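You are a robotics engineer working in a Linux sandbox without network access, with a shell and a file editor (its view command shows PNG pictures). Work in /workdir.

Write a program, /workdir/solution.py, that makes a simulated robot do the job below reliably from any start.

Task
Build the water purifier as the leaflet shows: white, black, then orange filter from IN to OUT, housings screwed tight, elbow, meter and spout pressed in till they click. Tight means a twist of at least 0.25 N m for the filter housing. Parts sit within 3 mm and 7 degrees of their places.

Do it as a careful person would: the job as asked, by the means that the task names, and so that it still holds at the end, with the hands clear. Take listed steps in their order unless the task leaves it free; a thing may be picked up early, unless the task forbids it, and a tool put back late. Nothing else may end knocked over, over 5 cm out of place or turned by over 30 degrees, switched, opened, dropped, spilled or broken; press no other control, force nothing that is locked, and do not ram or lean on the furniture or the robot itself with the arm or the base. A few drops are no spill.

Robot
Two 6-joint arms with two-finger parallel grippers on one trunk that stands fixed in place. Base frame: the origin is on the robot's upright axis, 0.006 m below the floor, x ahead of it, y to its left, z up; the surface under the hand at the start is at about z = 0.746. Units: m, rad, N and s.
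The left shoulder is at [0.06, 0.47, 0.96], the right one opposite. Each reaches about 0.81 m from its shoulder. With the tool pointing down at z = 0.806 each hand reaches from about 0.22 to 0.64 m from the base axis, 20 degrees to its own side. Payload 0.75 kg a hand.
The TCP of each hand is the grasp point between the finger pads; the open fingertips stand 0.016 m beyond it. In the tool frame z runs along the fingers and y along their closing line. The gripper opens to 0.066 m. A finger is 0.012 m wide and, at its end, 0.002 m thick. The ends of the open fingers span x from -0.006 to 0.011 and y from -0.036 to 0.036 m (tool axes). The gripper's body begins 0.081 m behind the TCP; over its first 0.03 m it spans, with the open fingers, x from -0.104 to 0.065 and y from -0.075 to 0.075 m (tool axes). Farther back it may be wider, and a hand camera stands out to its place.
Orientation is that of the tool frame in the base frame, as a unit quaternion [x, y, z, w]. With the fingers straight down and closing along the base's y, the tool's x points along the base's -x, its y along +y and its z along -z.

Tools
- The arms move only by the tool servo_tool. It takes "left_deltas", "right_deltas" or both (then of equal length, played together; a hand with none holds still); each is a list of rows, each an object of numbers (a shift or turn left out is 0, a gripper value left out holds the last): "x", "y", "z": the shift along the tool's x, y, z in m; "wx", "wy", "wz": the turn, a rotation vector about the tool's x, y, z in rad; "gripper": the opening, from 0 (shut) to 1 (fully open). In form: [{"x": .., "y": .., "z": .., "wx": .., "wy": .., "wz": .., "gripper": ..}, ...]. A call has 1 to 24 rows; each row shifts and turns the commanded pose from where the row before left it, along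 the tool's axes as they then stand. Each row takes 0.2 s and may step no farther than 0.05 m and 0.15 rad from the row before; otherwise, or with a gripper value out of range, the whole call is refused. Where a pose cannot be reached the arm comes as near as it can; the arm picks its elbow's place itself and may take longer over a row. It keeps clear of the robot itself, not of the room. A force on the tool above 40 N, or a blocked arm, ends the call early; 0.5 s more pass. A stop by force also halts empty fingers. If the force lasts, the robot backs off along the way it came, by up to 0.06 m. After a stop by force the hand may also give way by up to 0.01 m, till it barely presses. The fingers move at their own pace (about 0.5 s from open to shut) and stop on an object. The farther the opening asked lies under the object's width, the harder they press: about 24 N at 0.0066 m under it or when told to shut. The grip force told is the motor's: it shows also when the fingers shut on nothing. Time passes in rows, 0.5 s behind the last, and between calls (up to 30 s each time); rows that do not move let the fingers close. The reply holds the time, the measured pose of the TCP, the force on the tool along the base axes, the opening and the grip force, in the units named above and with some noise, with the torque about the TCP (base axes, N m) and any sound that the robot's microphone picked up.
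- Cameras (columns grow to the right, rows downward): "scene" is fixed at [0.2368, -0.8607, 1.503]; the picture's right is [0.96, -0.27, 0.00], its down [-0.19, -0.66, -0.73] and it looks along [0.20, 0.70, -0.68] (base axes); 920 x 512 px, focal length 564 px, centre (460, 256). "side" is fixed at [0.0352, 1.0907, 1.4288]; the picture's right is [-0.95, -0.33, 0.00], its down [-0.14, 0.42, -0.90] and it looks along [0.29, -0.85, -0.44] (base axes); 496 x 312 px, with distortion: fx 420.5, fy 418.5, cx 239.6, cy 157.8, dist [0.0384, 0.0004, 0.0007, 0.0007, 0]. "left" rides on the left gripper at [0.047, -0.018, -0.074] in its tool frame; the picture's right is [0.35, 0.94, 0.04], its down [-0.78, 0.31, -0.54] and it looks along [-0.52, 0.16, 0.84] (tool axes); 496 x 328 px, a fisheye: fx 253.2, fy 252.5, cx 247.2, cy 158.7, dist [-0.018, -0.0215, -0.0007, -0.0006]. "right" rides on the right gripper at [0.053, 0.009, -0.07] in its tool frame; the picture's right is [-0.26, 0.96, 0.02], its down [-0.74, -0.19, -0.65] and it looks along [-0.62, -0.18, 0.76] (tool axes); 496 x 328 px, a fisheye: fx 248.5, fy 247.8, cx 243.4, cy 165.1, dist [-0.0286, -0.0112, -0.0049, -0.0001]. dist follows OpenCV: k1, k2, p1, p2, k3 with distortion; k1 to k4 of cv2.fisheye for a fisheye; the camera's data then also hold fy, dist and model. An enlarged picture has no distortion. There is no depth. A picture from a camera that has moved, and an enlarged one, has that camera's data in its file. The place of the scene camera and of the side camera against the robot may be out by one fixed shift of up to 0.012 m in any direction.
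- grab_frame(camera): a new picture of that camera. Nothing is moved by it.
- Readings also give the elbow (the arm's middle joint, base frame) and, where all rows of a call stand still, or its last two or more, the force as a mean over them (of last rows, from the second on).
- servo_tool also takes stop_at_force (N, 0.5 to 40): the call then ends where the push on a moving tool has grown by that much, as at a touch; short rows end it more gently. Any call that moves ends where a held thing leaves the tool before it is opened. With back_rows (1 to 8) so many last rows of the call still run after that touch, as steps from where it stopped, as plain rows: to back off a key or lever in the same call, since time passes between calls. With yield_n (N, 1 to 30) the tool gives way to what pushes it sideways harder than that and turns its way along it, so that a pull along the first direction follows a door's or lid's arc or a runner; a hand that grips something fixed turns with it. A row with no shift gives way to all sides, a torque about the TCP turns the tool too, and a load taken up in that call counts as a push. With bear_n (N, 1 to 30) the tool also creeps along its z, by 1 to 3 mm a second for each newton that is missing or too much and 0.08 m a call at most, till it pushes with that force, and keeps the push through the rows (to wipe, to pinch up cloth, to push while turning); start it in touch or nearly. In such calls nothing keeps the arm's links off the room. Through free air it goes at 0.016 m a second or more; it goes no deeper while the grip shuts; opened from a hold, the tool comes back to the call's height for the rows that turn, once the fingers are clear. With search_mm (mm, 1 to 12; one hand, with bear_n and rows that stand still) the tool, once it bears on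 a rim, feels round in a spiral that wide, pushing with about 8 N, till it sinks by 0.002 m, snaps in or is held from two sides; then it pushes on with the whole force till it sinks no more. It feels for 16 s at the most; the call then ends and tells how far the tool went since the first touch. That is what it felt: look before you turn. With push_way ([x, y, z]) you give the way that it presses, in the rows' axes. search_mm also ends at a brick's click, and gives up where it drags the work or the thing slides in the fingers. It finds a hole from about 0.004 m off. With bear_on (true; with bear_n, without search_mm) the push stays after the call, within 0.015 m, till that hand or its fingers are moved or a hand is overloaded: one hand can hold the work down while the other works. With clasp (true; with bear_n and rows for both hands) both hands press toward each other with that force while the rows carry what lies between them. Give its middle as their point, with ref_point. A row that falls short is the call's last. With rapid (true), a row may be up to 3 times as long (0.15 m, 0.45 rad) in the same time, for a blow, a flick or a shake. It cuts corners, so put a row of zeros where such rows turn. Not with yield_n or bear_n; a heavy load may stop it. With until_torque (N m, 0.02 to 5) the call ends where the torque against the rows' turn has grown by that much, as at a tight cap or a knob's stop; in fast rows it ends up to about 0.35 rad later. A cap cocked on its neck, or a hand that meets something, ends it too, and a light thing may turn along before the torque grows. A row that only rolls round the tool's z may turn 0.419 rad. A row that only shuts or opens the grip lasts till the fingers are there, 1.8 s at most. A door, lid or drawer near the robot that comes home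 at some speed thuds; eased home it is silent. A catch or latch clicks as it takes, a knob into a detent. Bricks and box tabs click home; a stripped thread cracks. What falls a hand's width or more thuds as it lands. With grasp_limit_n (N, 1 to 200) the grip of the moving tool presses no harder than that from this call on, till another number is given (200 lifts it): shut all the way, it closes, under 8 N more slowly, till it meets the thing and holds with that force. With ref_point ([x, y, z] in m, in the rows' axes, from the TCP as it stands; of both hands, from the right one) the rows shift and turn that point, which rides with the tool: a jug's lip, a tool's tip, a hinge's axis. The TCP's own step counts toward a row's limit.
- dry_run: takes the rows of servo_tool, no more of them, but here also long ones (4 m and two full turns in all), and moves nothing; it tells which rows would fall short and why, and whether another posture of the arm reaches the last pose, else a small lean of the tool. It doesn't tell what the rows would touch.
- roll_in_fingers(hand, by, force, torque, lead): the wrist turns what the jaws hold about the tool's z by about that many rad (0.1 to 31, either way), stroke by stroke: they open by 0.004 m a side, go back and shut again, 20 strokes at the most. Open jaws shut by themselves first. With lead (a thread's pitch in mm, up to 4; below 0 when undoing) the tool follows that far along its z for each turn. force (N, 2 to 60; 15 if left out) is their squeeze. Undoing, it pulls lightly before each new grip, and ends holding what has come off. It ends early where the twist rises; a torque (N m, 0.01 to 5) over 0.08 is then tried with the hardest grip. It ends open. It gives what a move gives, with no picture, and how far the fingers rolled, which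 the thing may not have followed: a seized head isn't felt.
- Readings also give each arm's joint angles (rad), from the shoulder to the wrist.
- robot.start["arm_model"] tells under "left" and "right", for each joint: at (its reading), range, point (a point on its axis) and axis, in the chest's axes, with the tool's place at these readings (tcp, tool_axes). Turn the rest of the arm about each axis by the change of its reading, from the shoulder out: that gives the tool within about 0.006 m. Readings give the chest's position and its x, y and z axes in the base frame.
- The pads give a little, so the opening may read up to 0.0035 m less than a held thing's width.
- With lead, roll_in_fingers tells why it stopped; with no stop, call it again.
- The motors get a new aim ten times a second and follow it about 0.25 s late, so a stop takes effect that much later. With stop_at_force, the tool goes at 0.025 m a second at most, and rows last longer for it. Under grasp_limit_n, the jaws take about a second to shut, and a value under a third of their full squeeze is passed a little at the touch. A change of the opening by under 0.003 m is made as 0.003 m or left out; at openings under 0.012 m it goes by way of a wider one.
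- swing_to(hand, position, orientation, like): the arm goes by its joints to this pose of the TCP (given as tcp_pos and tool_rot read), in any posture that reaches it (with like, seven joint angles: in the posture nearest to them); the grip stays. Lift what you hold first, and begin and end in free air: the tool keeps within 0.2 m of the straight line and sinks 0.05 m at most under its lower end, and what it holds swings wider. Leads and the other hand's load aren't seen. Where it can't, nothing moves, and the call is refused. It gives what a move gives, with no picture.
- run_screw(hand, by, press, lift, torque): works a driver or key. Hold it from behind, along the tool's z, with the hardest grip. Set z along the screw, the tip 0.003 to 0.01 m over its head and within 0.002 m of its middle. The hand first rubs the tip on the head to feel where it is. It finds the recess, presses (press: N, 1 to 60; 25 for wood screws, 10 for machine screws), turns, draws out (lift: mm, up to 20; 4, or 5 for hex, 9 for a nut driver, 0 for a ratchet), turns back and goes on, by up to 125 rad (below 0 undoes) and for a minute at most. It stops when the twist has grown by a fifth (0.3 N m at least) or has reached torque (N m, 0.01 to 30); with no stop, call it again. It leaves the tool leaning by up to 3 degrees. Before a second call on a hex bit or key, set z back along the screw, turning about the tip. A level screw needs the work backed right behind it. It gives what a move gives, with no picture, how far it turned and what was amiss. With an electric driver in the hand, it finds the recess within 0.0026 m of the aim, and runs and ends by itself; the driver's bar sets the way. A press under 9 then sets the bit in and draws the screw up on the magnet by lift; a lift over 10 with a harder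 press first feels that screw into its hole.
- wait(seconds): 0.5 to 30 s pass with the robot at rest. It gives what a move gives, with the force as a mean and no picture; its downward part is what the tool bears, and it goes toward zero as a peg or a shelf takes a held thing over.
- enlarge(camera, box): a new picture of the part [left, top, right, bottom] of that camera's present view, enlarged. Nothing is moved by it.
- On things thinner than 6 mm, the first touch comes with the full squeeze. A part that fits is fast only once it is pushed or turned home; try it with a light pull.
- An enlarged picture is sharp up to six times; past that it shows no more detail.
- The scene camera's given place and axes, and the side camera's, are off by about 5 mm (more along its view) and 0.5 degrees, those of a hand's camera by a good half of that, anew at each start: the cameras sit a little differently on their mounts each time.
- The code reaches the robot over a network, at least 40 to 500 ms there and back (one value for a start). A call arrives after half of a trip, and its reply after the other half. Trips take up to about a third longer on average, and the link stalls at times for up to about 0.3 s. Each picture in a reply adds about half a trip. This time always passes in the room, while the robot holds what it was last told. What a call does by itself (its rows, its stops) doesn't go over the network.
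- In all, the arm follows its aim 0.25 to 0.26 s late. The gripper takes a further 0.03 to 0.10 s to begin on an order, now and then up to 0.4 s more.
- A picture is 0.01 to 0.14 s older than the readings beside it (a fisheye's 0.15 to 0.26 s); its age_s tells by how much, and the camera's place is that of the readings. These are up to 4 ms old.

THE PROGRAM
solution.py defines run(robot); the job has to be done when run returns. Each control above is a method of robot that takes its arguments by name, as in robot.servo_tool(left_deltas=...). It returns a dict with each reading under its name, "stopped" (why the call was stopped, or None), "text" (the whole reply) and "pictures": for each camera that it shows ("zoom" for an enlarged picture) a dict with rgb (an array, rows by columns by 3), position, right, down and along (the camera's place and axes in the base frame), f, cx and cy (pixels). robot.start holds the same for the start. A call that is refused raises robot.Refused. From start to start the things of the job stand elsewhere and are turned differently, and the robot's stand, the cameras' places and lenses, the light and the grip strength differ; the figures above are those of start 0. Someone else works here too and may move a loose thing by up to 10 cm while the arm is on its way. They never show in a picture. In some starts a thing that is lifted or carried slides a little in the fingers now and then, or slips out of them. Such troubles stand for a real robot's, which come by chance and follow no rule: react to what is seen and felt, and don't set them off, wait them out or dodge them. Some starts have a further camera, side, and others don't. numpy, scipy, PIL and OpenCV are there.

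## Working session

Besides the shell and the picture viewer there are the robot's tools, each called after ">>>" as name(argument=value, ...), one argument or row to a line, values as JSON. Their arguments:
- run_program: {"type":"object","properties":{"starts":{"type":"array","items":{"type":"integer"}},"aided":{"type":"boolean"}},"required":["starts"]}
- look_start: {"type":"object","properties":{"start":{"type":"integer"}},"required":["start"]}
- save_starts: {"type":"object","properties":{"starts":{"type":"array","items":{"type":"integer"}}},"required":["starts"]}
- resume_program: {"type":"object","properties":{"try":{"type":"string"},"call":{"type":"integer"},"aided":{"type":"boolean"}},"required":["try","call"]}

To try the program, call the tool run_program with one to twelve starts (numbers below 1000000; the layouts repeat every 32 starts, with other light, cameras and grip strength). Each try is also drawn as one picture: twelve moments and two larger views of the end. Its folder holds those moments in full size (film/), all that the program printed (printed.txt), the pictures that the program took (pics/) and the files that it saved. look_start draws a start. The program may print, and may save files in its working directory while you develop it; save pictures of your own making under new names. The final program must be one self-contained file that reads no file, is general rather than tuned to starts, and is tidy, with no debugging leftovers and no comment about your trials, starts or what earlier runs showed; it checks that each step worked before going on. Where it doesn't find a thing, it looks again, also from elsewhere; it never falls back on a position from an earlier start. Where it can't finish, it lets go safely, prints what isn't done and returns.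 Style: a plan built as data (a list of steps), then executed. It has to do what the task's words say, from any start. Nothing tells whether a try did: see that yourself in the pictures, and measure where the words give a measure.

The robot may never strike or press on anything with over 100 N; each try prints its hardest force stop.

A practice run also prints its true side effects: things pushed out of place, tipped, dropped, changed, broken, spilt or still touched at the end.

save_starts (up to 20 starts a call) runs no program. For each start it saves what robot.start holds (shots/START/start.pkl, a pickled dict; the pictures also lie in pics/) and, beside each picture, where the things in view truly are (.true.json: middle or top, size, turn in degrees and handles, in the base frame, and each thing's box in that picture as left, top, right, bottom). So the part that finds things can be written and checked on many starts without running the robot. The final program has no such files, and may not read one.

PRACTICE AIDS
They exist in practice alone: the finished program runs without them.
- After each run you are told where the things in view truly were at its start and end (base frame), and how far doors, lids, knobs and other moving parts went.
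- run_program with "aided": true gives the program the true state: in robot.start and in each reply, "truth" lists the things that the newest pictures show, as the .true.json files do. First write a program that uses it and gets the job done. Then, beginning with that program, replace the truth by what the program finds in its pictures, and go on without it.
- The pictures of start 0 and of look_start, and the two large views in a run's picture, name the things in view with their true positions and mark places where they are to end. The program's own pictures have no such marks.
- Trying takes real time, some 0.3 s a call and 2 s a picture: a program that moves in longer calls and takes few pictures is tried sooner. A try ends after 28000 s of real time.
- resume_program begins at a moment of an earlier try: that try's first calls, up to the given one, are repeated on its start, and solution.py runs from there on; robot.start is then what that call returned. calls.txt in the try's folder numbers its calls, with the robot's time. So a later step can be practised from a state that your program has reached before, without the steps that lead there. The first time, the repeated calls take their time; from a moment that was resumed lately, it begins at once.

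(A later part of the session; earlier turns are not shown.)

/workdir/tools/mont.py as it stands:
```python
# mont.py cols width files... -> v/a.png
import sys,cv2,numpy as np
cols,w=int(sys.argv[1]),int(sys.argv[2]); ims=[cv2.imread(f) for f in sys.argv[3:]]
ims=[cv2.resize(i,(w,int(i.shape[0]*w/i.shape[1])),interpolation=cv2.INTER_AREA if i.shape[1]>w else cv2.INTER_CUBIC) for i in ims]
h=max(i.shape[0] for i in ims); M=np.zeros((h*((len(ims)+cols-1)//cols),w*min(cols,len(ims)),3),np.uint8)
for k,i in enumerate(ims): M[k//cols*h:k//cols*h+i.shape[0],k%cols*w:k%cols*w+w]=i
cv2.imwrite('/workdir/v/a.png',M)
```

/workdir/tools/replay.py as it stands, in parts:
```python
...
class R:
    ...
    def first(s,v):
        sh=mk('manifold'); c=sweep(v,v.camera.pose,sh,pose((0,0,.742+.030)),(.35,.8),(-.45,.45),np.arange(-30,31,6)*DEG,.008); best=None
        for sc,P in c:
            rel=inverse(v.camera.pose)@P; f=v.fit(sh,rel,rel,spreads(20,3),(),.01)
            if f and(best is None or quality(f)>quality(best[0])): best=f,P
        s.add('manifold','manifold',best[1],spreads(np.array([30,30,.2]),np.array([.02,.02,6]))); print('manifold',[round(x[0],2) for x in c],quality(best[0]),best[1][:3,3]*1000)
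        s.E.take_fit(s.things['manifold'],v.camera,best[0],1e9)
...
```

```bash
cd /workdir && cut -c1-700 runs/017_start3/log.txt | grep -v ' move \| see \| off ' | cut -c1-4,12- | head -90; python3 tools/mont.py 2 400 runs/017_start3/snap/*
```

```text
 436 CHOSE housing 4.2 left tilt 40 [342.5  -2.7   0. ]
 446 closed 58.2 33.1 58.6
 447 lifted 58.2
 459    sink -0.5 [-0.4  0.7  0.6  0.  -0.  -0. ]
 464 LEFT housing [-147.7  113.4  -30.3    0.1    0.1]
 464 CHOSE housing 2.0 right tilt 10 [  0. -90.  10.]
 476 closed 58.2 33.5 58.6
 477 lifted 58.2
 496    sink 3 [ 0.6  0.3  2.2  0.2 -0.2 -0. ]
 497    sink -1 [ 0.5  0.4  0.6  0.1 -0.2  0. ]
 498    sink -4 [ 1.2  0.6  0.5  0.2 -0.4  0. ]
 498 range -160 150
 499 TURN 50 lag 0.5 z 10.9 [0.14, -0.29, 0.05] [-8.6, -5.7, 1.6] 0.0582
 500 TURN 100 lag 0.6 z 10.3 [-0.17, -0.05, 0.09] [-9.5, -6.1, 3.5] 0.0582
 501 TURN 150 lag -0.0 z 9.7 [-0.19, -0.34, 0.06] [-12.5, -7.4, 3.7] 0.0582
 502 TURN 160 lag 0.2 z 9.6 [-0.26, -0.02, 0.1] [-3.9, -2.7, 6.2] 0.0582
 507 TURN 210 lag -0.4 z 9.0 [-0.57, 0.4, 0.13] [16.5, 8.6, 4.5] 0.0575
 508 TURN 260 lag -0.5 z 8.6 [-0.11, 0.88, 0.1] [14.6, 7.5, 2.9] 0.0575
 509 TURN 310 lag -0.2 z 8.4 [0.11, 0.56, 0.09] [12.3, 7.4, 2.7] 0.0575
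 510 TURN 360 lag -0.0 z 8.1 [0.31, -0.23, 0.05] [-10.4, -6.4, 3.9] 0.0575
 511 TURN 410 lag 0.9 z 7.8 [-0.12, -0.19, 0.12] [-11.2, -7.0, 3.6] 0.0575
 512 TURN 460 lag 0.2 z 7.2 [-0.19, -0.3, 0.07] [-10.5, -6.3, 3.7] 0.0575
 513 TURN 470 lag -0.1 z 7.1 [0.07, -0.64, 0.08] [-16.4, -10.2, 2.5] 0.0575
 518 TURN 520 lag -0.3 z 3.5 [-0.44, 0.36, 0.14] [16.8, 8.7, 1.6] 0.0575
 519 TURN 570 lag -0.4 z 3.4 [0.05, 0.69, 0.12] [14.6, 6.1, 3.3] 0.0575
 520 TURN 620 lag -0.2 z 2.8 [0.2, 0.39, 0.05] [12.5, 6.2, 1.7] 0.0575
 521 TURN 670 lag 0.2 z 2.4 [0.25, -0.24, 0.06] [-10.0, -7.1, 5.2] 0.0575
 522 TURN 720 lag 0.8 z 2.3 [0.04, -0.07, 0.1] [-8.8, -6.4, 1.4] 0.0575
 523 TURN 770 lag 0.2 z 1.6 [0.03, -0.46, 0.08] [-11.9, -7.3, 0.5] 0.0575
 524 TURN 780 lag 0.6 z 1.5 [0.01, -0.06, 0.06] [-9.0, -4.7, 1.3] 0.0575
 529 TURN 830 lag -0.2 z 0.5 [-0.52, 0.33, 0.12] [16.5, 8.0, 0.3] 0.058
 530 TURN 880 lag -0.2 z 0.2 [-0.19, 0.63, 0.15] [15.1, 6.9, 2.1] 0.058
 531 TURN 930 lag -0.1 z -0.1 [0.18, 0.38, 0.04] [10.9, 6.2, 2.2] 0.058
 532 TURN 980 lag -0.1 z -0.4 [0.56, -0.14, 0.04] [-4.8, -2.9, 5.1] 0.058
 533 TURN 1030 lag 0.5 z -0.9 [0.09, -0.26, 0.11] [-9.7, -6.2, 2.6] 0.058
 534 TURN 1080 lag 2.0 z -1.5 [-0.09, -0.75, 0.38] [-13.9, -8.5, 1.2] 0.058
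 535 TURN 1090 lag 3.6 z -2.7 [0.07, -0.4, 0.57] [-14.3, -9.8, 1.2] 0.0575
 540 STOPPED stopped in row 3 (right hand): the torque grew by the amount asked; the commanded pose is now the measured one
 540 TURN 1140 lag 47.8 z -4.1 [0.92, -0.18, -0.5] [-16.5, -8.1, -4.3] 0.0559
 540 time: 878.3
lefts: [0.1887, 0.6919, 1.102]
leftot: [-0.493, 0.87, 0.0, 0.01]
leftt_force: [-0.9, -0.7, -0.1]
lefttorque: [-0.06, -0.05, -0.04]
leftg: 0.066
left_force: 0.1
leftangles: [-1.054, -0.34, 0.0, 1.78, 0.01, 1.686, -0.023]
left [0.0381, 0.4319, 1.2631]
righos: [0.5144, -0.1889, 0.8914]
righrot: [0.993, 0.042, -0.108, -0.028]
righct_force: [-16.5, -8.1, -4.3]
righ_torque: [0.92, -0.18, -0.5]
righng: 0.0559
righr_force: 33.3
righ angles: [0.499, 0.873, 0.0, 0.77, 0.147, 1.67, -2.724]
righ: [0.295, -0.342, 1.1069]
righs allow a turn about the tool's z of: [5.76, -0.175]
chesion: [0.0003, -0.0, 0.96]
ches [[1.0, 0.0, -0.0001], [0.0, 1.0, 0.0], [0.0001, 0.0, 1.0]]
stopr: 2, the hardest at 52 N
stoprow 3 (right hand): the torque grew by the amount asked; the commanded pose is now the measured one
 542 calls 542 pics 23 sim 878s cpu 4s mem 140MB
```

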